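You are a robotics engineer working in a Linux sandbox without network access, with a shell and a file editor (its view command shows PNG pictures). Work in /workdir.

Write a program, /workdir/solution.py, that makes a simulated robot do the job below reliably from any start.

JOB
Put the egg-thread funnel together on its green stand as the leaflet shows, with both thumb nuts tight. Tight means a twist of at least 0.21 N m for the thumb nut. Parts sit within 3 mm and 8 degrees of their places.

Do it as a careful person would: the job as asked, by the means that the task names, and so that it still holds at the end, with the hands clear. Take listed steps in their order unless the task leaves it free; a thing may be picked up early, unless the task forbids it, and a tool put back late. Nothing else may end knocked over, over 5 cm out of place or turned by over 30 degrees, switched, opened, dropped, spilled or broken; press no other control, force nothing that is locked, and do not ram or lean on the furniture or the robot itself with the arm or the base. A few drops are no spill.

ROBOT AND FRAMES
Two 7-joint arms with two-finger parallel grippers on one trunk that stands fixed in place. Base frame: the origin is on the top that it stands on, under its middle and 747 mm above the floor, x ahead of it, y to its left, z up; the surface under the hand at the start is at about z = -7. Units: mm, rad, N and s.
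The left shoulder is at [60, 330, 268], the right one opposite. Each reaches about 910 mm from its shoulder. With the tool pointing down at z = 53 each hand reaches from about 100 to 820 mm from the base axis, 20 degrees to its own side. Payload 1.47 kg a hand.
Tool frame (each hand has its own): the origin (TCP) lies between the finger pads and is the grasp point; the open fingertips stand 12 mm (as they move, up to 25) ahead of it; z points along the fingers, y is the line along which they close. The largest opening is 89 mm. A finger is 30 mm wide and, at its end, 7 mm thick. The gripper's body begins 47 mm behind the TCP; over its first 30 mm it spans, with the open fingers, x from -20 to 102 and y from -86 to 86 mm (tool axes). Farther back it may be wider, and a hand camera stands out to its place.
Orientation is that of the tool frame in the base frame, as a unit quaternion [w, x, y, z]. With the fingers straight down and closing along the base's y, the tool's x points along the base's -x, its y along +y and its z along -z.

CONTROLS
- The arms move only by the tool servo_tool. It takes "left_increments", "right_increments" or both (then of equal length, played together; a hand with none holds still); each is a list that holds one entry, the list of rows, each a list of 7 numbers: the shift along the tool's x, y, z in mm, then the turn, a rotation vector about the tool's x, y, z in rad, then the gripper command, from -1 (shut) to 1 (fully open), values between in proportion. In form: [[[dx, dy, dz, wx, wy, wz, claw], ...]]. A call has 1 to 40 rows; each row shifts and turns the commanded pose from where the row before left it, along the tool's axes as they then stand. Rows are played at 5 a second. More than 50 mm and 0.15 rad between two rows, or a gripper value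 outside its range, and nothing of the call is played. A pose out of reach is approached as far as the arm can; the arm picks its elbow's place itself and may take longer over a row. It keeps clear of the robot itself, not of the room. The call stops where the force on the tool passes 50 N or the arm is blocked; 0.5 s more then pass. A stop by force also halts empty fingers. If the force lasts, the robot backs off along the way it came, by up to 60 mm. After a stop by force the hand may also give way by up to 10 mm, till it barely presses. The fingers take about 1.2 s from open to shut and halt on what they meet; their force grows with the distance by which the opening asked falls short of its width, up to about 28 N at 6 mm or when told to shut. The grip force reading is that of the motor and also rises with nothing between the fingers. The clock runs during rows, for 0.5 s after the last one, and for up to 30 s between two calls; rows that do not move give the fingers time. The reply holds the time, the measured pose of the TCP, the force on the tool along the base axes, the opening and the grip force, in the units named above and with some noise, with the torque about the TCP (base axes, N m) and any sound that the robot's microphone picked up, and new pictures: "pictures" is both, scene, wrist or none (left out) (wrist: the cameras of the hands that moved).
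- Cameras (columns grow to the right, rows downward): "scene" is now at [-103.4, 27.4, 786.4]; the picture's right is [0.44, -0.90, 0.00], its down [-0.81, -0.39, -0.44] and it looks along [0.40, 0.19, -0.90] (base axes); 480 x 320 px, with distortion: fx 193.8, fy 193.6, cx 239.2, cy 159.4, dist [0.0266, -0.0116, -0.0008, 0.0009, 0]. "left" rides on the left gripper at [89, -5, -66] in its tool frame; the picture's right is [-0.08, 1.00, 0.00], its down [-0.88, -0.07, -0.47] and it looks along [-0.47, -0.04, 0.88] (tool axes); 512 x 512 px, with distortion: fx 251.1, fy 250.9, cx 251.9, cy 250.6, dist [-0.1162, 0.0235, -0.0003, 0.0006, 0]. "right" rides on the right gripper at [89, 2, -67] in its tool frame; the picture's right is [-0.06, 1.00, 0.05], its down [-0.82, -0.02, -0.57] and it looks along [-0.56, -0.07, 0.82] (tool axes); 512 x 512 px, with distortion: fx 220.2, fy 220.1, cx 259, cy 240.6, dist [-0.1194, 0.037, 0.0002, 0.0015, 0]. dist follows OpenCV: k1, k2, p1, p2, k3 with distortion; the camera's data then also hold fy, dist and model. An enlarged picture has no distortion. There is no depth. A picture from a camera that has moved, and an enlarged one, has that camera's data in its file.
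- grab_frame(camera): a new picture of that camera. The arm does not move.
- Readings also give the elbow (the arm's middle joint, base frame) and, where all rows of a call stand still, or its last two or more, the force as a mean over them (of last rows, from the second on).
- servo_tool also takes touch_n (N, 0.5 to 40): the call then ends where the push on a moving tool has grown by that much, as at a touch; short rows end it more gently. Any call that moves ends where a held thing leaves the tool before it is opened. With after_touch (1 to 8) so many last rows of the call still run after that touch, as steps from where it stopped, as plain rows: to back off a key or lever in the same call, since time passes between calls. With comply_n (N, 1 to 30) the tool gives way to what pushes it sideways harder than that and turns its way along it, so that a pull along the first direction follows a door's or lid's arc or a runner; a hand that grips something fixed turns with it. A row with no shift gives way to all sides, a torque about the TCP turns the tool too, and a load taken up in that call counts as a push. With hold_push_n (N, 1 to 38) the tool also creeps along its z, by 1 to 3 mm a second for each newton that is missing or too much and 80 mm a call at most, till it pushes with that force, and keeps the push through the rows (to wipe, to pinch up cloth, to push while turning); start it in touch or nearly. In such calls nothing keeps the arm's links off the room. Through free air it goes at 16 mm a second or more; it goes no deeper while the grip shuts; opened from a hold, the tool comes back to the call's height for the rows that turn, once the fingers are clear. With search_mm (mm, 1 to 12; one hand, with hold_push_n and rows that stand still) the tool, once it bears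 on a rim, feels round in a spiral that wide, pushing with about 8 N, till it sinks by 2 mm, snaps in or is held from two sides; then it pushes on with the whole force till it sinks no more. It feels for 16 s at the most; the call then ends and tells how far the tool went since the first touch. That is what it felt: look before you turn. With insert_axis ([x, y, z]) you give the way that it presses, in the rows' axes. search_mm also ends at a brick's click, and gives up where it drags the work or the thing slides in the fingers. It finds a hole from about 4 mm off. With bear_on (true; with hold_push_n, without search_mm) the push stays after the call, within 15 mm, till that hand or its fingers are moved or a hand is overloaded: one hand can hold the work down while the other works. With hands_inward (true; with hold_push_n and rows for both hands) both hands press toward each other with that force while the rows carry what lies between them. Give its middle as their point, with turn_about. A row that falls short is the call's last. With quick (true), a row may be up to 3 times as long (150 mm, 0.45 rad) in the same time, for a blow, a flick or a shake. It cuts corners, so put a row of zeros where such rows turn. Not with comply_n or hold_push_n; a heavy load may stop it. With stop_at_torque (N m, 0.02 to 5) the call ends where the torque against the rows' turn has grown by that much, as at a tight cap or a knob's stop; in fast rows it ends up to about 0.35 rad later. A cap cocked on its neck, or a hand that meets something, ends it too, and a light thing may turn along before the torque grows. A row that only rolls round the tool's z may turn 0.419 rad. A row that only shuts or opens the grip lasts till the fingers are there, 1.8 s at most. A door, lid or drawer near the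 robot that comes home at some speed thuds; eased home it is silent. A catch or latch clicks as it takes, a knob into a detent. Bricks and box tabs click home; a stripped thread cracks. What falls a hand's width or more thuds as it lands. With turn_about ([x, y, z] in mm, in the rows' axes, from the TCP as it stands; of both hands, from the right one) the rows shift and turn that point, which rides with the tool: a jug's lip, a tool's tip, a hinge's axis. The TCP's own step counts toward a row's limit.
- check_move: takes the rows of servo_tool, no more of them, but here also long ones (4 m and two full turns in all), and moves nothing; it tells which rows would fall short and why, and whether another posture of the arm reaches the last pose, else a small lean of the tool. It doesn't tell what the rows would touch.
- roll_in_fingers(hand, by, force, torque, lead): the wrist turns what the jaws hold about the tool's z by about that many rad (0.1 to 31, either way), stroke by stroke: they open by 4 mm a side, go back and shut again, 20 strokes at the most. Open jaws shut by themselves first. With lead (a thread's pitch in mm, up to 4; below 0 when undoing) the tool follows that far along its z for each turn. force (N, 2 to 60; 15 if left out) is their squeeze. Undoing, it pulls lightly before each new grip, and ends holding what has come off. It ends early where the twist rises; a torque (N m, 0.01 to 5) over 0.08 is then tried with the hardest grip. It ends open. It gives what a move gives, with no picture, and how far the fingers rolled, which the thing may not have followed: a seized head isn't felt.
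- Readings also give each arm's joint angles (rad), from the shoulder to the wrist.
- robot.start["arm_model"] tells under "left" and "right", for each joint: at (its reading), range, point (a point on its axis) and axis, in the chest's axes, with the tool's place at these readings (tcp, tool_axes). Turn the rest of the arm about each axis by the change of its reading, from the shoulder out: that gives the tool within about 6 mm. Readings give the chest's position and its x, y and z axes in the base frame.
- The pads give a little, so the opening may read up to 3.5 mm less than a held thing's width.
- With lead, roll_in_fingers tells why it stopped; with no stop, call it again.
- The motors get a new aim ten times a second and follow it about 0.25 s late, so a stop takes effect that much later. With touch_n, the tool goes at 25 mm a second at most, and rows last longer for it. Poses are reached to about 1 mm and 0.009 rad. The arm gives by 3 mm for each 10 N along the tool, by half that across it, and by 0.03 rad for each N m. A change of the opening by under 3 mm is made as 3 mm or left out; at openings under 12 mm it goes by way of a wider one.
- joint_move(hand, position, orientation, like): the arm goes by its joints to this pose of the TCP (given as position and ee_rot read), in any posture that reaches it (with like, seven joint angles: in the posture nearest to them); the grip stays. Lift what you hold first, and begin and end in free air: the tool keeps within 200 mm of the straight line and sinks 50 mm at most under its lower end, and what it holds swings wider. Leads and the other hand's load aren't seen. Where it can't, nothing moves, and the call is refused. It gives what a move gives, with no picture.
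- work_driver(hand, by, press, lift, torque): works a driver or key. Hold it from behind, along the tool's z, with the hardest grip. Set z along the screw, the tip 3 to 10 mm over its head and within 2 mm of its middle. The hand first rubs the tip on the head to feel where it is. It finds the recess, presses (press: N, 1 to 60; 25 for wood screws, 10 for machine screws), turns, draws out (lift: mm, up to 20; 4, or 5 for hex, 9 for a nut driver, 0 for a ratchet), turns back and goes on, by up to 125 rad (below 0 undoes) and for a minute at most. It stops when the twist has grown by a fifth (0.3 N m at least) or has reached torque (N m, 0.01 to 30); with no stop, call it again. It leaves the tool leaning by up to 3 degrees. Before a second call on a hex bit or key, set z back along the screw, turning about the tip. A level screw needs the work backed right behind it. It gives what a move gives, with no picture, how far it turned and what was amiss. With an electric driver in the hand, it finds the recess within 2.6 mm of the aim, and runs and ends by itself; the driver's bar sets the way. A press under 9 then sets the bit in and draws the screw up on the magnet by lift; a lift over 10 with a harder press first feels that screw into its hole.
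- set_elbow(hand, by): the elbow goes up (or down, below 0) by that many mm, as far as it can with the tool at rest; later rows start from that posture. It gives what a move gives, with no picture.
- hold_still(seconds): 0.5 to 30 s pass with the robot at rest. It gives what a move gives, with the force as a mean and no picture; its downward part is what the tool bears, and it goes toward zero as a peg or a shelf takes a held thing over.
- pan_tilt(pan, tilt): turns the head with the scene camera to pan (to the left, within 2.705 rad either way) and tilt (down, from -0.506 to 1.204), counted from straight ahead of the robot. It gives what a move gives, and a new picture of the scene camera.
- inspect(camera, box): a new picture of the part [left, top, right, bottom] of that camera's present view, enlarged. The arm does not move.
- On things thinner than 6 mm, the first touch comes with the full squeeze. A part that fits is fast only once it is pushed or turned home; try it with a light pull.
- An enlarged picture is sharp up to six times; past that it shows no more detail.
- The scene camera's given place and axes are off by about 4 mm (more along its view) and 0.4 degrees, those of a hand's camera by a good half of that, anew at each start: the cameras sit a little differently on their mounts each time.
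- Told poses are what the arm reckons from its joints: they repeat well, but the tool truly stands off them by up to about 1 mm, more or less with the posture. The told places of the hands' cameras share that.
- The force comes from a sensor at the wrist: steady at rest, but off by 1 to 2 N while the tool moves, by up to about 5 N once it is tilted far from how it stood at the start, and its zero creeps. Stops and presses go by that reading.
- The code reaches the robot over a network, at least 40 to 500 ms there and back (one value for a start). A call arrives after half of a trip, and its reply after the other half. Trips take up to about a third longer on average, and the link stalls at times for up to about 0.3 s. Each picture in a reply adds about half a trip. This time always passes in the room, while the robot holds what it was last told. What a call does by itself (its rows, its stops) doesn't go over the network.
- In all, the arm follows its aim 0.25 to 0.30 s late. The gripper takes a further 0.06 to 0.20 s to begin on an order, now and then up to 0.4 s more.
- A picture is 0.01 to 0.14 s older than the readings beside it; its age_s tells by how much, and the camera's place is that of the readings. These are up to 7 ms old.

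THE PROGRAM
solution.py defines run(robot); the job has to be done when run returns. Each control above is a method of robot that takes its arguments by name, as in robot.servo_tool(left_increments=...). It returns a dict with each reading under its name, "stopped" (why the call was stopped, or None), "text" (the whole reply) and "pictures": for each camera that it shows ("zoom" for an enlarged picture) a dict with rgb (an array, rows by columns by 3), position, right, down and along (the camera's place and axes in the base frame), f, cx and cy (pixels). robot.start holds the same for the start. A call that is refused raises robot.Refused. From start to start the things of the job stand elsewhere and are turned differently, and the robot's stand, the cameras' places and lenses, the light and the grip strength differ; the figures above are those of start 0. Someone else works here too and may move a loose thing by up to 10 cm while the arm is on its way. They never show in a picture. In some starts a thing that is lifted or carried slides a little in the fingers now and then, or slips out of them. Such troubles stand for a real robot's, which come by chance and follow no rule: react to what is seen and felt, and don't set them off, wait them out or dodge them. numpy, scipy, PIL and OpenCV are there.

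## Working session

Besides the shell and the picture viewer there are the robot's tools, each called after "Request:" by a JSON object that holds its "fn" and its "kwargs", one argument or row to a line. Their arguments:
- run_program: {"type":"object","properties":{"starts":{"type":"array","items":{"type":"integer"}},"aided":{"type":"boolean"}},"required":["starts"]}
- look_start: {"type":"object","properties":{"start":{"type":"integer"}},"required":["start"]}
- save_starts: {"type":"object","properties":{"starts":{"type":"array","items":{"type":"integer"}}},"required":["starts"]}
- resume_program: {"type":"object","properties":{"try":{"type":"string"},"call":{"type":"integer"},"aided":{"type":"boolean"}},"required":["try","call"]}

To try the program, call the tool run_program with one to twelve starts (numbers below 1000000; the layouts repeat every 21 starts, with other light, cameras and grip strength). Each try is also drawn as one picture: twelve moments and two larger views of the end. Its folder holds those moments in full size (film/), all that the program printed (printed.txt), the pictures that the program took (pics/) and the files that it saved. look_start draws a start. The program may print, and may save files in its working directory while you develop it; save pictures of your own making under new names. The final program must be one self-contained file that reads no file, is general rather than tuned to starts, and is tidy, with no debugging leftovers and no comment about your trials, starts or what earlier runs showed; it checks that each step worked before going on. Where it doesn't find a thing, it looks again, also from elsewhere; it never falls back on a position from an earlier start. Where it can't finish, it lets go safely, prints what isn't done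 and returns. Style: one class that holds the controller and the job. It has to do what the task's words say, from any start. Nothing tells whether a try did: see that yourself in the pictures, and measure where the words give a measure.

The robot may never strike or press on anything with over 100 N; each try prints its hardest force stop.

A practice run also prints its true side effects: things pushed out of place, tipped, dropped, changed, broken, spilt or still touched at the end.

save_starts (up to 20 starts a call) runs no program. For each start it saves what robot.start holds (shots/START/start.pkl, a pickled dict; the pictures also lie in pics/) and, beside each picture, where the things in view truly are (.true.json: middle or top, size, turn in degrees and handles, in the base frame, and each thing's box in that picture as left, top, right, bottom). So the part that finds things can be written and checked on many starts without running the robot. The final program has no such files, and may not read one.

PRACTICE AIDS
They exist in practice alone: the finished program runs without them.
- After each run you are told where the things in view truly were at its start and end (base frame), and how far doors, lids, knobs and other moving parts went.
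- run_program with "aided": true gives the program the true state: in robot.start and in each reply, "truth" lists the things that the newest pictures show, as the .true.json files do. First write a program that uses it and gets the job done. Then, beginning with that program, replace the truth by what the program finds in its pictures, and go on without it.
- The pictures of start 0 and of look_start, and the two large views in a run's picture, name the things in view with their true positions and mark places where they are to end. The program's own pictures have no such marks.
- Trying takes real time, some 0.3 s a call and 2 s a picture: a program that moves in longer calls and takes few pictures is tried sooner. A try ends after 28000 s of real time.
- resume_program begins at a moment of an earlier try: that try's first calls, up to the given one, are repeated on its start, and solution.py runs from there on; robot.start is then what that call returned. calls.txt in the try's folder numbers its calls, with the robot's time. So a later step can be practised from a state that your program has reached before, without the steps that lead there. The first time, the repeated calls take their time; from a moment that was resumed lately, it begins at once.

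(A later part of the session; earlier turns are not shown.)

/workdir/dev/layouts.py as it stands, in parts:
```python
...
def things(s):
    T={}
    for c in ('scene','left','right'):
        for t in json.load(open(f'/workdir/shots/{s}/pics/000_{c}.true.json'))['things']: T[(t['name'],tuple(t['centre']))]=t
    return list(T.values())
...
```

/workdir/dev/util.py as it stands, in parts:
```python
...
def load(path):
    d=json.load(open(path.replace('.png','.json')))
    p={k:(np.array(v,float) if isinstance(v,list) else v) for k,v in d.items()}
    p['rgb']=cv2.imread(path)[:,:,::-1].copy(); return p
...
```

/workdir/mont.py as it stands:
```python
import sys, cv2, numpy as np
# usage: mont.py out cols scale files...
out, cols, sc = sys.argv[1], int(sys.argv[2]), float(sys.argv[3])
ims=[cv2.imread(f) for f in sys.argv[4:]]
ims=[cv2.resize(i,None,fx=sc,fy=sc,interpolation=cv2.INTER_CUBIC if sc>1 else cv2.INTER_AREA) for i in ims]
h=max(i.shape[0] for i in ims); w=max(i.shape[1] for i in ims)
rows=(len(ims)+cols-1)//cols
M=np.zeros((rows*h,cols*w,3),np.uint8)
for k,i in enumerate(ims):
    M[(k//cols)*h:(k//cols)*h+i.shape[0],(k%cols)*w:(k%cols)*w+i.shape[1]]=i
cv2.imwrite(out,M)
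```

```bash
cd /workdir; grep -v "elbow\|chest\|head pan\|^left_\|^zoom\|^jm" runs/010_start1/printed.txt | cut -c1-330 | sed 's/the force on the tool changed by as much as was asked; the/TOUCH/'; ls runs/010_start1/pics | grep png | tr '\n' ' '; python mont.py /tmp/a.png 4 0.9 $(ls runs/010_start1/pics/*_zoom.png | tail -n +5 | head -12)
```

```text
move left [450 213 400] err [0.1 0.2 0.1] [0.   0.   0.11] None F [-0.1, -0.1, 0.0] [0.03, -0.01, 0.0] w 88.8 t 1.4
move right [ 550 -330  400] err [-0.4 -0.6 -0.3] [ 0.    0.   -0.11] None F [0.1, -0.1, -0.2] [0.0, 0.03, 0.0] w 88.8 t 2.8
move right [ 400. -330.  350.] err [ 0.1 -0.3 -0.2] [ 0.16 -0.    0.16] None F [-0.1, -0.1, -0.2] [0.02, -0.01, 0.0] w 88.8 t 11.3
move right [ 400. -330.  350.] err [ 0.1 -0.3 -0.2] [ 0.16 -0.    0.16] None F [0.1, 0.1, 0.1] [-0.01, 0.01, 0.0] w 88.8 t 12.1
move right [ 400. -330.  320.] err [ 0.3 -0.5  0.2] [0.08 0.08 0.16] None F [0.3, -0.1, -0.2] [0.02, 0.05, 0.01] w 88.8 t 12.9
move right [ 400. -330.  320.] err [-0.1 -0.5 -0.2] [ 0.16 -0.    0.16] None F [0.3, -0.1, -0.1] [0.02, 0.05, 0.01] w 88.8 t 13.7
move right [ 400.5 -330.   320. ] err [ 0.1 -0.2 -0.4] [ 0.16 -0.    0.16] None F [0.0, 0.1, 0.0] [-0.01, 0.0, 0.01] w 88.8 t 14.5
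move right [ 401. -330.  320.] err [-0.3 -0.2 -0.2] [ 0.16 -0.    0.16] None F [0.1, -0.1, 0.2] [0.03, 0.02, 0.01] w 88.8 t 15.3
move right [ 401.5 -330.   320. ] err [ 0.3 -0.1 -0.4] [ 0.16 -0.    0.16] None F [0.2, -0.2, -0.2] [0.05, 0.03, 0.01] w 88.8 t 16.1
move right [ 401. -330.  320.] err [ 0.  -0.2 -0.3] [ 0.16 -0.    0.16] None F [-0.1, -0.2, -0.1] [0.03, -0.01, 0.01] w 88.8 t 16.9
move right [ 400.5 -330.   320. ] err [ 0.5 -0.2 -0.3] [ 0.16 -0.    0.16] None F [0.3, -0.3, -0.2] [0.05, 0.06, 0.01] w 88.8 t 17.7
move right [ 400.5 -330.   310. ] err [ 0.  -0.3  0. ] [ 0.16 -0.    0.16] None F [-0.1, -0.3, -0.1] [0.04, -0.01, 0.0] w 88.8 t 18.5
move right [ 400.5 -329.5  310. ] err [-0.4  0.1  0.2] [ 0.16 -0.    0.16] None F [0.2, -0.1, -0.1] [0.01, 0.03, 0.0] w 88.8 t 19.3
move right [ 400.5 -329.   310. ] err [-0.4 -0.5  0.2] [ 0.16 -0.    0.16] None F [0.1, -0.3, 0.0] [0.03, 0.01, 0.0] w 88.8 t 20.1
move right [ 400.5 -329.5  310. ] err [-0.4  0.   0.2] [ 0.16 -0.    0.16] None F [0.3, -0.3, 0.0] [0.04, 0.05, 0.0] w 88.8 t 20.9
move right [ 400.5 -330.   310. ] err [-0.4 -0.6 -0.1] [ 0.16 -0.    0.16] None F [0.1, -0.2, -0.1] [0.03, 0.01, 0.0] w 88.8 t 21.7
move right [ 400.5 -330.   300. ] err [ 0.2 -0.4 -0.1] [0.08 0.08 0.16] None F [-0.1, -0.1, -0.2] [0.02, -0.01, 0.01] w 88.8 t 22.5
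move right [ 400.5 -330.   297. ] err [ 0.2 -0.4  0.2] [ 0.16 -0.    0.16] None F [0.1, 0.0, 0.1] [0.0, 0.02, 0.01] w 88.8 t 23.3
move right [ 400.5 -330.   294. ] err [ 0.2 -0.6  0.3] [ 0.16 -0.    0.16] None F [0.1, -0.3, -0.1] [0.05, 0.01, -0.01] w 88.8 t 24.1
move right [ 400.5 -330.   297. ] err [-0.4 -0.6 -0.4] [ 0.16 -0.    0.16] None F [-0.2, -0.1, -0.2] [0.03, -0.02, 0.0] w 88.8 t 24.9
move right [ 400.5 -330.   294. ] err [ 0.  -0.6 -0.3] [ 0.16 -0.    0.16] None F [0.0, -0.1, 0.0] [0.02, -0.01, 0.01] w 88.8 t 25.6
===== pan
grip right 0.7 76.0 0.0 [0.1, 0.0, 0.2] 28.4
move right [ 276.87 -195.9    41.  ] err [0.43 0.1  0.3 ] [-0.13 -0.01  0.24] None F [0.0, -0.1, -0.1] [0.02, 0.0, 0.0] w 76.0 t 29.8
move right [ 276.87 -195.9    26.  ] err [ 0.23 -0.6   0.  ] [-0.05 -0.08  0.16] None F [0.0, 0.0, 0.0] [-0.01, 0.02, 0.01] w 76.0 t 31.0
grip right -1 54.0 27.7 [0.1, 0.2, 0.0] 32.9
move right [ 276.87 -195.9    56.  ] err [-0.07 -0.2  -0.1 ] [-0.05 -0.08  0.16] None F [0.0, 0.2, -1.0] [-0.04, -0.01, 0.0] w 54.0 t 34.1
move right [ 276.87 -195.9   256.  ] err [-0.67  0.2  -0.9 ] [-0.05 -0.08  0.08] None F [-0.3, 0.2, -1.3] [-0.01, -0.04, 0.0] w 54.0 t 35.7
weight [0.03, -0.11, -1.12] [0.01, 0.03, 0.01]
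move right [264.49  92.11  76.  ] err [-0.09 -0.31  0.3 ] [-0.03  0.06  0.09] None F [0.0, 0.1, -1.0] [-0.01, 0.01, 0.0] w 54.0 t 39.8
move right [264.49  92.11  39.  ] err [0.21 0.39 1.  ] [-0.03  0.05  0.17] None F [-1.2, -1.5, 4.7] [-0.15, -0.13, -0.07] w 54.0 t 43.4
grip right 0.7 75.2 0.1 [-0.3, -0.1, 0.2] 44.6
move right [264.49  92.11 139.  ] err [-0.29 -0.31  0.2 ] [-0.03  0.05  0.17] None F [-0.3, 0.1, -0.2] [-0.01, -0.04, 0.0] w 75.2 t 45.8
    {'name': 'drip pan', 'centre': [266.0, 103.0, 23.0], 'size': [150.0, 54.0, 26.0], 'yaw': -98.0, 'tilt': 0, 'foot_top_z': [10.0, 36.0]}
===== plate
grip left 0.6 70.8 0.1 [-0.2, 0.0, 0.3] 54.3
move left [206.4 446.   46. ] err [ 0.  -0.4  0. ] [-0.33  0.16 -0.05] None F [-0.2, -0.2, 0.5] [0.04, 0.0, -0.01] w 70.8 t 56.7
move left [206.4 446.   31. ] err [0.  0.2 0.1] [-0.08 -0.08 -0.05] None F [-0.1, 0.1, 0.1] [0.0, 0.01, 0.01] w 70.8 t 57.9
grip left -1 56.0 27.5 [0.0, 0.0, 0.5] 59.8
move left [206.4 446.   61. ] err [-0.5 -0.4  0.3] [-0.08 -0.08 -0.05] None F [-0.2, 0.4, -2.7] [-0.05, -0.02, 0.0] w 56.0 t 61.0
move left [206.4 446.  261. ] err [ 0.2 -0.2 -0.6] [-0.    0.16 -0.05] None F [0.1, 0.2, -2.9] [-0.03, 0.02, 0.0] w 56.0 t 62.6
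weight [-0.04, 0.08, -2.79] [-0.01, 0.0, 0.01]
move left [265.86 102.02 143.  ] err [0.44 0.28 0.5 ] [0.09 0.08 0.02] None F [0.0, -0.1, -2.7] [0.02, 0.02, 0.0] w 56.0 t 67.9
move left [265.86 102.02 106.  ] err [ 0.44 -0.32  2.2 ] [0.09 0.08 0.02] stopped in row 13 (left hand): TOUCH  F [0.0, 0.0, -2.7] [0.0, 0.01, 0.01] w 56.0 t 71.7
grip left 0.6 71.6 0.1 [-0.1, 0.0, 0.0] 72.9
move left [266.3 101.7 208.2] err [-1.1  0.3  0.3] [-0.09 -0.08 -0.  ] None F [-0.1, 0.0, 0.0] [0.0, 0.01, -0.01] w 71.6 t 74.1
    {'name': 'spout plate', 'centre': [266.0, 102.0, 95.0], 'size': [244.0, 56.0, 8.0], 'yaw': 82.0, 'tilt': 0, 'foot_top_z': [91.0, 99.0]}
    {'name': 'plate rest', 'centre': [271.0, 426.0, 5.0], 'size': [162.0, 140.0, 18.0], 'yaw': -96.0, 'tilt': 0, 'foot_top_z': [-4.0, 14.0]}
===== spout
grip right -0.2 35.2 0.1 [0.4, 0.2, 0.1] 83.8
move right [ 423.28 -275.76   39.85] err [-0.38  0.46 -0.25] [-0.12 -0.03  0.07] None F [0.9, 0.4, 0.1] [-0.02, 0.1, -0.09] w 35.2 t 85.2
move right [ 423.28 -275.76   24.85] err [-0.18  0.16  0.65] [-0.16 -0.01  0.16] None F [0.5, 0.1, 0.1] [0.01, 0.07, -0.05] w 35.2 t 86.4
grip right -1 15.2 27.9 [0.6, 0.2, 0.2] 87.9
move right [ 423.28 -275.76   54.85] err [-0.28  0.66 -0.05] [-0.08  0.07  0.05] None F [0.5, 0.2, -0.2] [-0.01, 0.05, -0.06] w 15.2 t 89.1
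move right [ 423.28 -275.76  254.85] err [-0.68  0.46 -0.05] [-0.08  0.07  0.05] None F [0.6, 0.2, -0.2] [-0.01, 0.05, -0.06] w 15.2 t 90.7
weight [0.39, 0.11, -0.29] [-0.01, 0.03, -0.04]
move right [268.54 121.33 156.46] err [-0.14  0.67  0.64] [ 0.23 -0.1  -0.18] None F [0.3, -0.3, -0.2] [0.04, 0.04, -0.02] w 15.2 t 97.0
move right [268.54 121.33 114.46] err [ 0.06  0.47 14.04] [ 0.23 -0.1  -0.18] stopped in row 11 (right hand): TOUCH F [0.2, -0.2, 0.5] [0.06, 0.01, -0.03] w 15.2 t 100.1
grip right -0.5 22.0 0.1 [0.1, -0.9, 2.4] 101.8
move right [268.6 121.8 228.5] err [ 0.2 -0.2 -0.5] [-0.07  0.08 -0.02] None F [0.4, -0.3, -0.5] [0.01, 0.06, -0.03] w 22.0 t 103.0
    {'name': 'spout plate', 'centre': [266.0, 102.0, 95.0], 'size': [244.0, 56.0, 8.0], 'yaw': 82.0, 'tilt': 0, 'foot_top_z': [91.0, 99.0]}
    {'name': 'brass spout', 'centre': [376.0, 142.0, 1.0], 'size': [16.0, 16.0, 41.0], 'yaw': -24.0, 'tilt': 79, 'foot_top_z': [-12.0, 15.0]}
    {'name': 'brass spout', 'centre': [448.0, -43.0, 1.0], 'size': [16.0, 16.0, 41.0], 'yaw': 125.0, 'tilt': 79, 'foot_top_z': [-12.0, 15.0]}
    {'name': 'brass spout', 'centre': [421.0, 135.0, 1.0], 'size': [16.0, 16.0, 41.0], 'yaw': -20.0, 'tilt': 79, 'foot_top_z': [-12.0, 15.0]}
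    {'name': 'brass spout', 'centre': [266.0, 102.0, 89.0], 'size': [16.0, 16.0, 41.0], 'yaw': 4.0, 'tilt': 0, 'foot_top_z': [69.0, 110.0]}
    {'name': 'brass spout', 'centre': [171.0, -200.0, 21.0], 'size': [16.0, 16.0, 41.0], 'yaw': 96.0, 'tilt': 10, 'foot_top_z': [0.0, 43.0]}
    {'name': 'spout rack', 'centre': [141.0, -180.0, 14.0], 'size': [192.0, 52.0, 36.0], 'yaw': -94.0, 'tilt': 0, 'foot_top_z': [-4.0, 32.0]}
===== gasket
grip left 0.6 71.6 0.0 [0.0, 0.0, 0.2] 110.6
move left [317.7 418.9  48.5] err [-0.3 -0.8 -0.4] [-0.02  0.32  0.04] None F [-0.2, 0.1, 0.4] [0.0, -0.01, 0.0] w 71.6 t 112.0
move left [317.7 418.9  33.5] err [ 0.4 -0.7 -0.2] [0.08 0.09 0.04] None F [-0.3, 0.2, 0.2] [-0.03, -0.02, 0.0] w 71.6 t 113.2
grip left -1 39.6 23.5 [-0.1, -0.2, 1.0] 115.2
move left [317.7 418.9  63.5] err [-0.4 -0.5  0.2] [0.08 0.09 0.04] None F [0.0, 0.2, -0.5] [-0.02, 0.03, 0.01] w 39.6 t 116.3
move left [317.7 418.9 263.5] err [ 0.  -0.1 -0.6] [-0.01  0.16  0.04] None F [-0.3, 0.0, -0.4] [0.01, -0.03, 0.01] w 39.6 t 117.9
weight [-0.41, -0.03, -0.41] [0.01, -0.04, 0.0]
move left [265.86 102.02 143.5 ] err [ 0.24 -0.02 -0.1 ] [0.17 0.15 0.19] None F [-0.3, 0.0, -0.4] [0.0, -0.02, 0.01] w 39.6 t 122.4
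move left [265.86 102.02 116.5 ] err [ 0.54 -0.72 17.9 ] [0.01 0.16 0.19] stopped in row 5 (left hand): TOUCH c F [-0.1, 0.1, -0.1] [-0.03, 0.0, 0.01] w 39.6 t 124.3
grip left 0.6 71.6 0.0 [-0.2, 0.0, 0.2] 125.7
move left [266.4 101.3 234.4] err [-1.2  0.9 -0.8] [0. 0. 0.] None F [-0.3, 0.2, -0.1] [0.0, -0.02, 0.01] w 71.2 t 126.9
    {'name': 'gasket', 'centre': [265.0, 102.0, 101.0], 'size': [244.0, 56.0, 4.0], 'yaw': 82.0, 'tilt': 0, 'foot_top_z': [99.0, 103.0]}
===== funnel
grip left 0.6 71.6 0.0 [-0.3, -0.1, 0.1] 129.6
move left [473.1 347.8  69. ] err [ 0.1 -0.2 -0.4] [ 0.01 -0.16 -0.16] None F [-0.2, 0.2, 0.5] [-0.01, -0.01, 0.01] w 71.6 t 130.9
move left [473.1 347.8  54. ] err [ 0.  -0.2  0. ] [ 0.01 -0.16 -0.16] None F [-0.4, -0.1, 0.2] [0.01, -0.03, 0.01] w 71.6 t 132.1
grip left -1 44.8 27.6 [-0.9, -0.7, 0.5] 134.1
move left [473.1 347.8  84. ] err [-0.1  0.2  0.2] [ 0.01 -0.16 -0.16] None F [-0.3, 0.1, -3.2] [0.0, -0.01, 0.0] w 44.8 t 135.2
move left [473.1 347.8 284. ] err [-0.1 -0.6 -0.2] [-0.08 -0.09 -0.16] None F [0.0, 0.1, -3.4] [0.0, 0.03, 0.01] w 44.8 t 136.9
weight [-0.12, 0.19, -3.24] [-0.03, 0.01, 0.0]
move left [265.86 102.02 186.  ] err [ 0.34 -0.82 -0.1 ] [ 0.25  0.06 -0.14] None F [-0.1, 0.0, -3.3] [0.0, 0.02, 0.01] w 44.8 t 140.9
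move left [265.86 102.02 159.  ] err [ 0.24 -0.12  1.9 ] [ 0.08 -0.09 -0.14] stopped in row 9 (left hand): TOUCH c F [0.0, 0.0, -2.6] [-0.04, -0.04, 0.01] w 44.8 t 143.9
grip left 0.6 71.6 0.1 [-0.1, 0.1, 0.2] 145.3
move left [266.1 101.9 260.9] err [-0.4  0.1 -0.4] [-0.09 -0.08 -0.09] None F [-0.2, 0.1, -0.2] [0.0, -0.01, 0.0] w 71.6 t 146.5
    {'name': 'copper funnel', 'centre': [266.0, 102.0, 133.0], 'size': [244.0, 56.0, 60.0], 'yaw': -98.0, 'tilt': 0, 'foot_top_z': [103.0, 163.0]}
    {'name': 'funnel lid', 'centre': [348.0, -252.0, 12.0], 'size': [130.0, 50.0, 32.0], 'yaw': -103.0, 'tilt': 0, 'foot_top_z': [-4.0, 28.0]}
    {'name': 'funnel stand', 'centre': [266.0, 102.0, 55.0], 'size': [270.0, 110.0, 118.0], 'yaw': -98.0, 'tilt': 0, 'foot_top_z': [-4.0, 114.0]}
===== nut
grip right 0.2 53.2 0.1 [0.1, -0.1, 0.1] 153.1
move right [ 252.15 -298.3    45.  ] err [-0.55  0.   -0.5 ] [-0.08  0.08  0.  ] None F [0.1, -0.1, 0.0] [0.02, 0.03, 0.0] w 53.2 t 155.6
move right [ 252.15 -298.3    30.  ] err [-0.05  0.1  -0.5 ] [-0.08  0.08  0.  ] None F [0.2, -0.3, 0.2] [0.05, 0.04, 0.01] w 53.2 t 156.8
grip right -1 30.0 27.6 [0.0, -0.1, 0.4] 158.4
move right [ 252.15 -298.3    60.  ] err [-0.55  0.2   0.2 ] [-0.16  0.    0.  ] None F [0.1, -0.2, -0.5] [0.04, 0.01, -0.01] w 30.0 t 159.6
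move right [ 252.15 -298.3   260.  ] err [-0.15  0.5  -0.4 ] [-0.16  0.    0.  ] None F [0.3, 0.1, -0.2] [0.0, 0.04, -0.02] w 30.0 t 161.2
weight [0.16, -0.01, -0.23] [0.04, 0.02, -0.02]
move right [251.31  -2.98 164.  ] err [-0.01  0.48  0.1 ] [0.   0.   0.19] None F [0.0, 0.3, 0.0] [-0.01, 0.0, -0.01] w 30.0 t 168.2
move right [251.31  -2.98 137.  ] err [-0.01  0.38 10.4 ] [0.   0.   0.35] stopped in row 8 (right hand): TOUCH  F [-0.2, 0.3, 0.6] [0.01, -0.01, 0.0] w 30.0 t 170.5
clock: 231.2
right_position: [251.1, -3.2, 144.7]
right_ee_rot: [0.003, -0.655, 0.756, -0.002]
right_ft_force: [0.0, -0.2, 0.0]
right_mean force: [0.13, -0.15, -0.16]
right_wrist_torque: [0.04, 0.02, 0.0]
right_grip_width: 44.4
right_finger_force: 0.0
right_joint angles: [0.36, -0.239, 0.679, 2.498, 0.194, 0.838, 2.606]
fingers rolled: 15.708
strokes: 6
    {'name': 'thumb nut', 'centre': [251.0, -3.0, 120.0], 'size': [30.0, 30.0, 20.0], 'yaw': -128.0, 'tilt': 0, 'foot_top_z': [110.0, 130.0]}
    {'name': 'thumb nut', 'centre': [180.0, -331.0, 6.0], 'size': [30.0, 30.0, 20.0], 'yaw': -28.0, 'tilt': 0, 'foot_top_z': [-4.0, 16.0]}
clock: 292.7
right_position: [251.1, -2.8, 140.8]
right_ee_rot: [-0.001, -0.352, 0.936, -0.002]
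right_ft_force: [0.1, -0.3, 0.1]
right_mean force: [0.14, -0.22, 0.04]
right_wrist_torque: [0.06, 0.02, -0.01]
right_grip_width: 44.4
right_finger_force: 0.1
right_joint angles: [-0.154, -0.44, 1.164, 2.475, 0.51, 0.922, 3.067]
fingers rolled: 16.406
strokes: 6
    {'name': 'thumb nut', 'centre': [251.0, -3.0, 117.0], 'size': [30.0, 30.0, 20.0], 'yaw': 14.0, 'tilt': 0, 'foot_top_z': [107.0, 127.0]}
    {'name': 'thumb nut', 'centre': [180.0, -331.0, 6.0], 'size': [30.0, 30.0, 20.0], 'yaw': -28.0, 'tilt': 0, 'foot_top_z': [-4.0, 16.0]}
move right [251.1  -2.8 240.8] err [ 1.  -0.3  0.1] [ 0.04 -0.11  0.36] None F [0.0, -0.4, 0.1] [0.07, 0.01, 0.0] w 0.0 t 294.1
    {'name': 'thumb nut', 'centre': [251.0, -3.0, 117.0], 'size': [30.0, 30.0, 20.0], 'yaw': 14.0, 'tilt': 0, 'foot_top_z': [107.0, 127.0]}
    {'name': 'thumb nut', 'centre': [180.0, -331.0, 6.0], 'size': [30.0, 30.0, 20.0], 'yaw': -28.0, 'tilt': 0, 'foot_top_z': [-4.0, 16.0]}
===== sieve
grip right 0.6 71.2 0.0 [0.3, -0.4, 0.1] 303.5
move right [351.3  -97.85  59.  ] err [-0.2  -0.15  0.1 ] [-0.16 -0.   -0.19] None F [0.2, -0.2, 0.2] [0.05, 0.05, 0.0] w 71.2 t 304.9
move right [351.3  -97.85  44.  ] err [-0.1  -0.05 -0.5 ] [-0.16 -0.   -0.27] None F [0.1, -0.2, -0.1] [0.05, 0.02, 0.0] w 71.2 t 306.1
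grip right -1 50.0 27.4 [0.1, -0.3, 0.0] 308.0
move right [351.3  -97.85  74.  ] err [0.2  0.45 0.2 ] [-0.08 -0.08  0.06] None F [0.2, -0.1, -0.6] [0.05, 0.03, 0.0] w 50.0 t 309.2
move right [351.3  -97.85 274.  ] err [0.1  0.05 0.2 ] [-0.16 -0.16  0.06] None F [0.0, -0.1, -0.7] [0.05, 0.0, 0.0] w 50.0 t 310.9
weight [0.13, -0.18, -0.91] [0.05, 0.03, 0.01]
move right [265.86 102.02 221.  ] err [ 0.34  0.08 -0.1 ] [-0.08  0.09 -0.22] None F [0.2, -0.3, -0.7] [0.04, 0.04, -0.02] w 50.0 t 315.4
move right [265.86 102.02 184.  ] err [0.24 0.28 1.2 ] [-0.16  0.01 -0.14] None F [0.0, 0.0, 1.2] [0.03, 0.0, 0.02] w 50.0 t 319.1
grip right 0.6 71.2 0.0 [0.1, -0.1, -0.1] 320.5
move right [265.86 102.02 284.  ] err [0.34 0.08 0.6 ] [-0.01 -0.16 -0.14] None F [0.0, -0.1, -0.4] [0.03, -0.01, 0.0] w 71.2 t 321.7
    {'name': 'yolk sieve', 'centre': [266.0, 103.0, 156.0], 'size': [130.0, 50.0, 36.0], 'yaw': -98.0, 'tilt': 0, 'foot_top_z': [138.0, 174.0]}
===== lid
grip right 0.1 49.2 0.1 [0.0, 0.0, 0.0] 325.6
move right [ 347.8  -252.35   51.  ] err [-0.6   0.05 -0.3 ] [-0.07  0.09  0.05] None F [0.1, 0.0, 0.1] [0.01, 0.02, 0.01] w 49.2 t 327.0
move right [ 347.8  -252.35   36.  ] err [ 0.3   0.15 -0.4 ] [0.   0.   0.05] None F [0.2, -0.2, 0.2] [0.05, 0.03, -0.01] w 49.2 t 328.2
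grip right -1 20.0 28.2 [0.2, -0.1, 0.5] 329.8
move right [ 347.8  -252.35   66.  ] err [-0.9  -0.05 -0.3 ] [0.   0.   0.05] None F [0.0, 0.1, -1.2] [0.01, 0.01, 0.0] w 20.0 t 331.0
move right [ 347.8  -252.35  266.  ] err [ 0.1  -0.25 -0.1 ] [-0.02 -0.16  0.05] None F [-0.1, -0.1, -0.9] [0.05, -0.02, -0.01] w 20.0 t 332.6
weight [0.03, -0.1, -1.04] [0.05, -0.02, -0.01]
move right [265.86 102.02 227.  ] err [-0.26 -0.02 -0.7 ] [-0.01 -0.16  0.02] None F [0.1, -0.1, -0.9] [0.03, 0.02, -0.01] w 20.0 t 337.3
move right [265.86 102.02 205.  ] err [ 0.34 -0.22  1.4 ] [-0.01 -0.16  0.02] stopped in row 8 (right hand): TOUCH  F [-0.1, -0.4, 0.8] [0.01, 0.01, -0.02] w 20.0 t 340.2
grip right 0.1 48.8 0.1 [0.2, -0.2, 0.0] 341.4
move right [266.2 101.8 306.4] err [-0.2  0.1 -0.1] [0.09 0.08 0.  ] None F [0.4, 0.1, 0.1] [0.0, 0.07, -0.02] w 48.8 t 342.6
    {'name': 'funnel lid', 'centre': [266.0, 102.0, 183.0], 'size': [130.0, 50.0, 32.0], 'yaw': -98.0, 'tilt': 0, 'foot_top_z': [167.0, 199.0]}
000_left.png 000_right.png 000_scene.png 040_right.png 041_zoom.png 046_right.png 047_zoom.png 062_left.png 063_zoom.png 068_left.png 069_zoom.png 085_right.png 086_zoom.png 091_right.png 092_zoom.png 106_left.png 108_zoom.png 112_left.png 113_zoom.png 126_left.png 127_zoom.png 132_left.png 133_zoom.png 147_right.png 148_zoom.png 153_right.png 154_zoom.png 157_right.png 158_zoom.png 160_right.png 161_zoom.png 174_right.png 175_zoom.png 179_right.png 180_zoom.png 192_right.png 193_zoom.png 197_right.png 198_zoom.png 
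```

View /tmp/a.png

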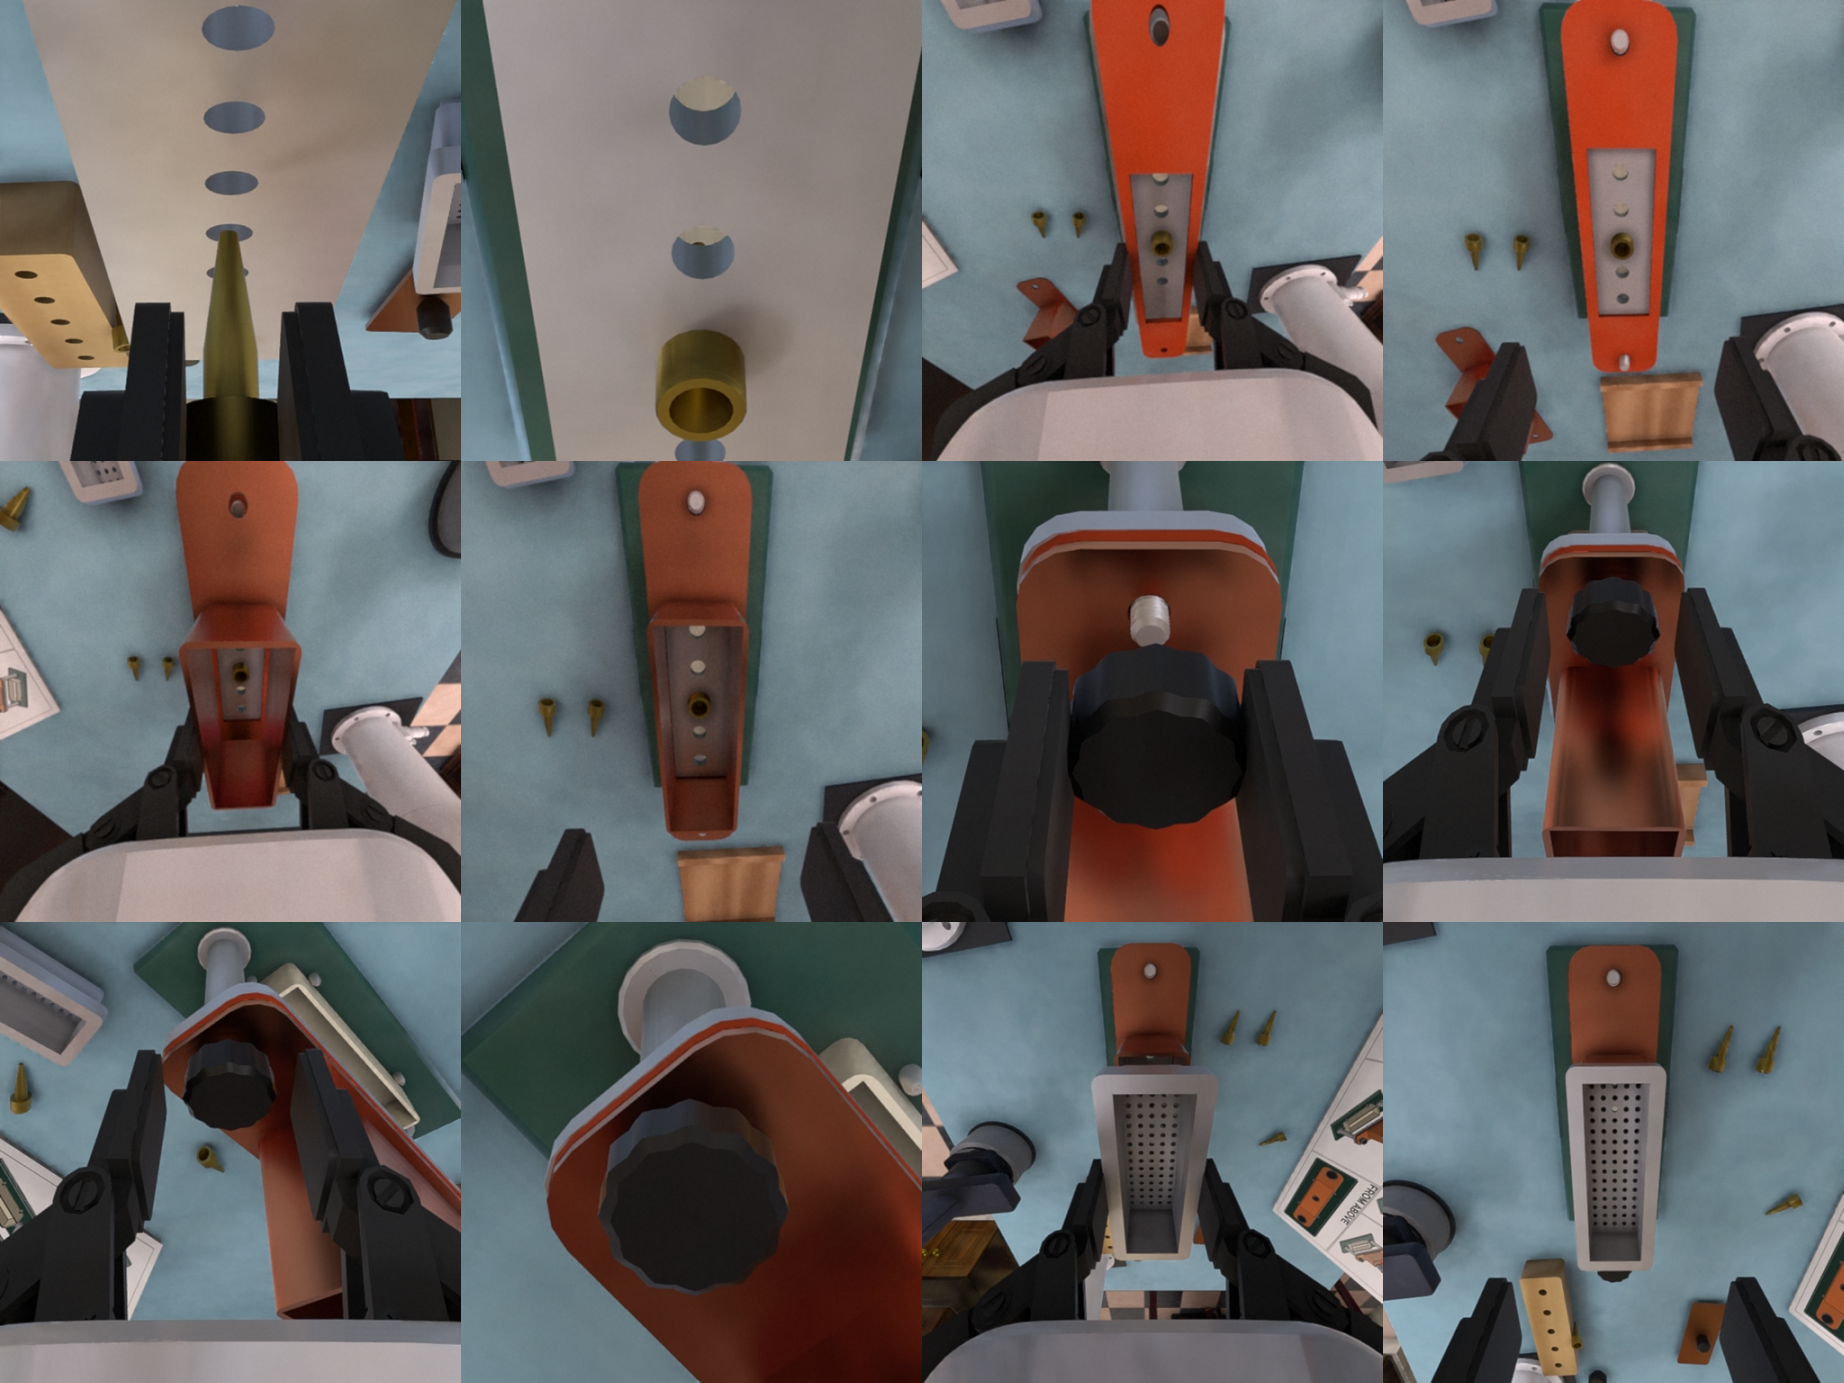

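```bash
cd /workdir
python - <<'E'
import sys,pickle; sys.path.insert(0,'dev')
from layouts import things
import numpy as np
np.set_printoptions(precision=2,suppress=True,linewidth=200)
for s in range(20):
    st=pickle.load(open(f'shots/{s}/start.pkl','rb'))
    T=things(s)+(things(s+21) if s+21<=40 else [])
    odd={(t['name'],t['tilt'],tuple(t['centre']),tuple(t['foot_top_z'])) for t in T if t['tilt'] not in (0,79) or (t['tilt']==79 and t['name']!='brass spout')}
    print(s,np.round(st['left_position']),np.array(st['left_joint angles']),np.round(st['right_position']),np.array(st['right_joint angles']),odd)
E
python mont.py /tmp/a.png 5 0.8 $(for s in $(seq 21 40); do echo shots/$s/pics/000_scene.png; done)
```

```text
0 [395. 504. 275.] [-1.16 -0.41  0.58  2.24  0.23  1.26  2.45] [463.   6. 273.] [ 0.52  0.16  0.19  1.72 -0.03  1.26 -2.42] set()
1 [450. 214. 275.] [ 1.63 -0.63 -1.07  2.12 -0.55  1.39 -2.38] [ 550. -330.  275.] [-1.27  0.85  1.77  1.8  -0.83  1.57 -2.54] {('brass spout', 10, (171.0, -200.0, 21.0), (0.0, 43.0))}
2 [410. 278. 298.] [ 0.78 -0.5  -0.51  2.25 -0.24  1.35 -2.76] [383. -83. 350.] [ 0.79 -0.25 -0.12  1.95 -0.03  1.44 -2.46] set()
3 [468. 257. 250.] [ 1.6  -0.66 -1.16  2.15 -0.62  1.34 -2.45] [ 367. -138.  342.] [ 1.02 -0.43 -0.36  2.1  -0.15  1.45 -2.43] set()
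4 [431. 316. 303.] [ 1.49 -0.92 -0.96  2.13 -0.72  1.64 -2.43] [385. -70. 329.] [ 0.69 -0.21 -0.01  1.97 -0.    1.38 -2.46] {('brass spout', 78, (410.0, 213.0, 3.0), (-9.0, 15.0))}
5 [417. 402. 321.] [-0.79 -0.45  0.47  2.15  0.2   1.4   2.75] [538.  31. 237.] [ 0.4   0.46  0.33  1.42 -0.15  1.28 -2.4 ] set()
6 [391.  32. 329.] [ 0.77 -0.11 -0.04  1.88 -0.    1.38 -2.4 ] [ 381. -375.  348.] [-0.93 -0.65  0.55  2.17  0.32  1.55  2.66] {('spout rack', 180, (216.0, -295.0, 12.0), (-6.0, 30.0))}
7 [437. 430. 306.] [-1.   -0.39  0.62  2.12  0.23  1.35  2.68] [462.  33. 271.] [ 0.61  0.22  0.14  1.64 -0.03  1.28 -2.38] set()
8 [423. 187. 297.] [ 1.26 -0.43 -0.74  2.14 -0.29  1.34 -2.5 ] [ 442. -246.  276.] [ 1.55 -0.71 -1.03  2.16 -0.6   1.43 -2.4 ] {('spout rack', 90, (211.0, -151.0, 18.0), (-8.0, 44.0))}
9 [443. 136. 257.] [ 0.81 -0.16 -0.32  2.12 -0.05  1.17 -2.63] [ 430. -170.  286.] [ 1.16 -0.33 -0.65  2.13 -0.21  1.28 -2.56] set()
10 [462. -36. 243.] [ 0.53  0.24  0.24  1.7  -0.06  1.21 -2.36] [  68. -730.  306.] [-1.52 -0.27 -0.02  2.09 -0.01  1.31  1.6 ] {('brass spout', 9, (242.0, -513.0, 16.0), (-6.0, 38.0)), ('brass spout', 9, (243.0, -512.0, 16.0), (-6.0, 38.0))}
11 [338. 521. 348.] [-0.69 -0.48  0.07  2.15  0.03  1.47  2.51] [387.  58. 285.] [ 0.8   0.1   0.08  1.76 -0.01  1.28 -2.27] set()
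12 [444. 130. 287.] [ 0.82 -0.16 -0.31  2.04 -0.05  1.26 -2.62] [ 340. -194.  338.] [ 1.06 -0.64 -0.43  2.23 -0.25  1.51 -2.42] {('spout rack', 90, (220.0, -124.0, 21.0), (-5.0, 47.0))}
13 [351. 172. 341.] [ 0.89 -0.53 -0.29  2.18 -0.14  1.47 -2.49] [ 361. -152.  348.] [ 1.07 -0.48 -0.41  2.11 -0.18  1.48 -2.42] set()
14 [397. 503. 270.] [-0.68 -0.34  0.18  2.25  0.06  1.22  2.61] [461.  32. 302.] [ 0.62  0.22  0.13  1.56 -0.03  1.37 -2.39] set()
15 [440. 303. 277.] [ 1.27 -0.65 -0.95  2.2  -0.52  1.38 -2.61] [381. -90. 325.] [ 0.83 -0.27 -0.17  2.04 -0.04  1.37 -2.46] set()
16 [474. 466. 317.] [-1.21 -0.23  0.8   1.94  0.17  1.36  2.68] [388. -56. 280.] [ 0.64 -0.17  0.05  2.08  0.01  1.24 -2.45] {('spout rack', 90, (175.0, -72.0, 23.0), (-3.0, 49.0))}
17 [406. 347. 258.] [-0.7  -0.52  0.55  2.37  0.28  1.24  2.84] [389. -43. 292.] [ 0.6  -0.14  0.11  2.01  0.02  1.27 -2.44] set()
18 [384.  76. 346.] [ 0.76 -0.23 -0.09  1.94 -0.02  1.43 -2.46] [ 416. -202.  247.] [ 1.15 -0.43 -0.7   2.3  -0.29  1.19 -2.54] set()
19 [410. 493. 261.] [-1.13 -0.38  0.61  2.25  0.23  1.22  2.51] [462.  10. 268.] [ 0.56  0.17  0.16  1.72 -0.03  1.25 -2.42] set()
```

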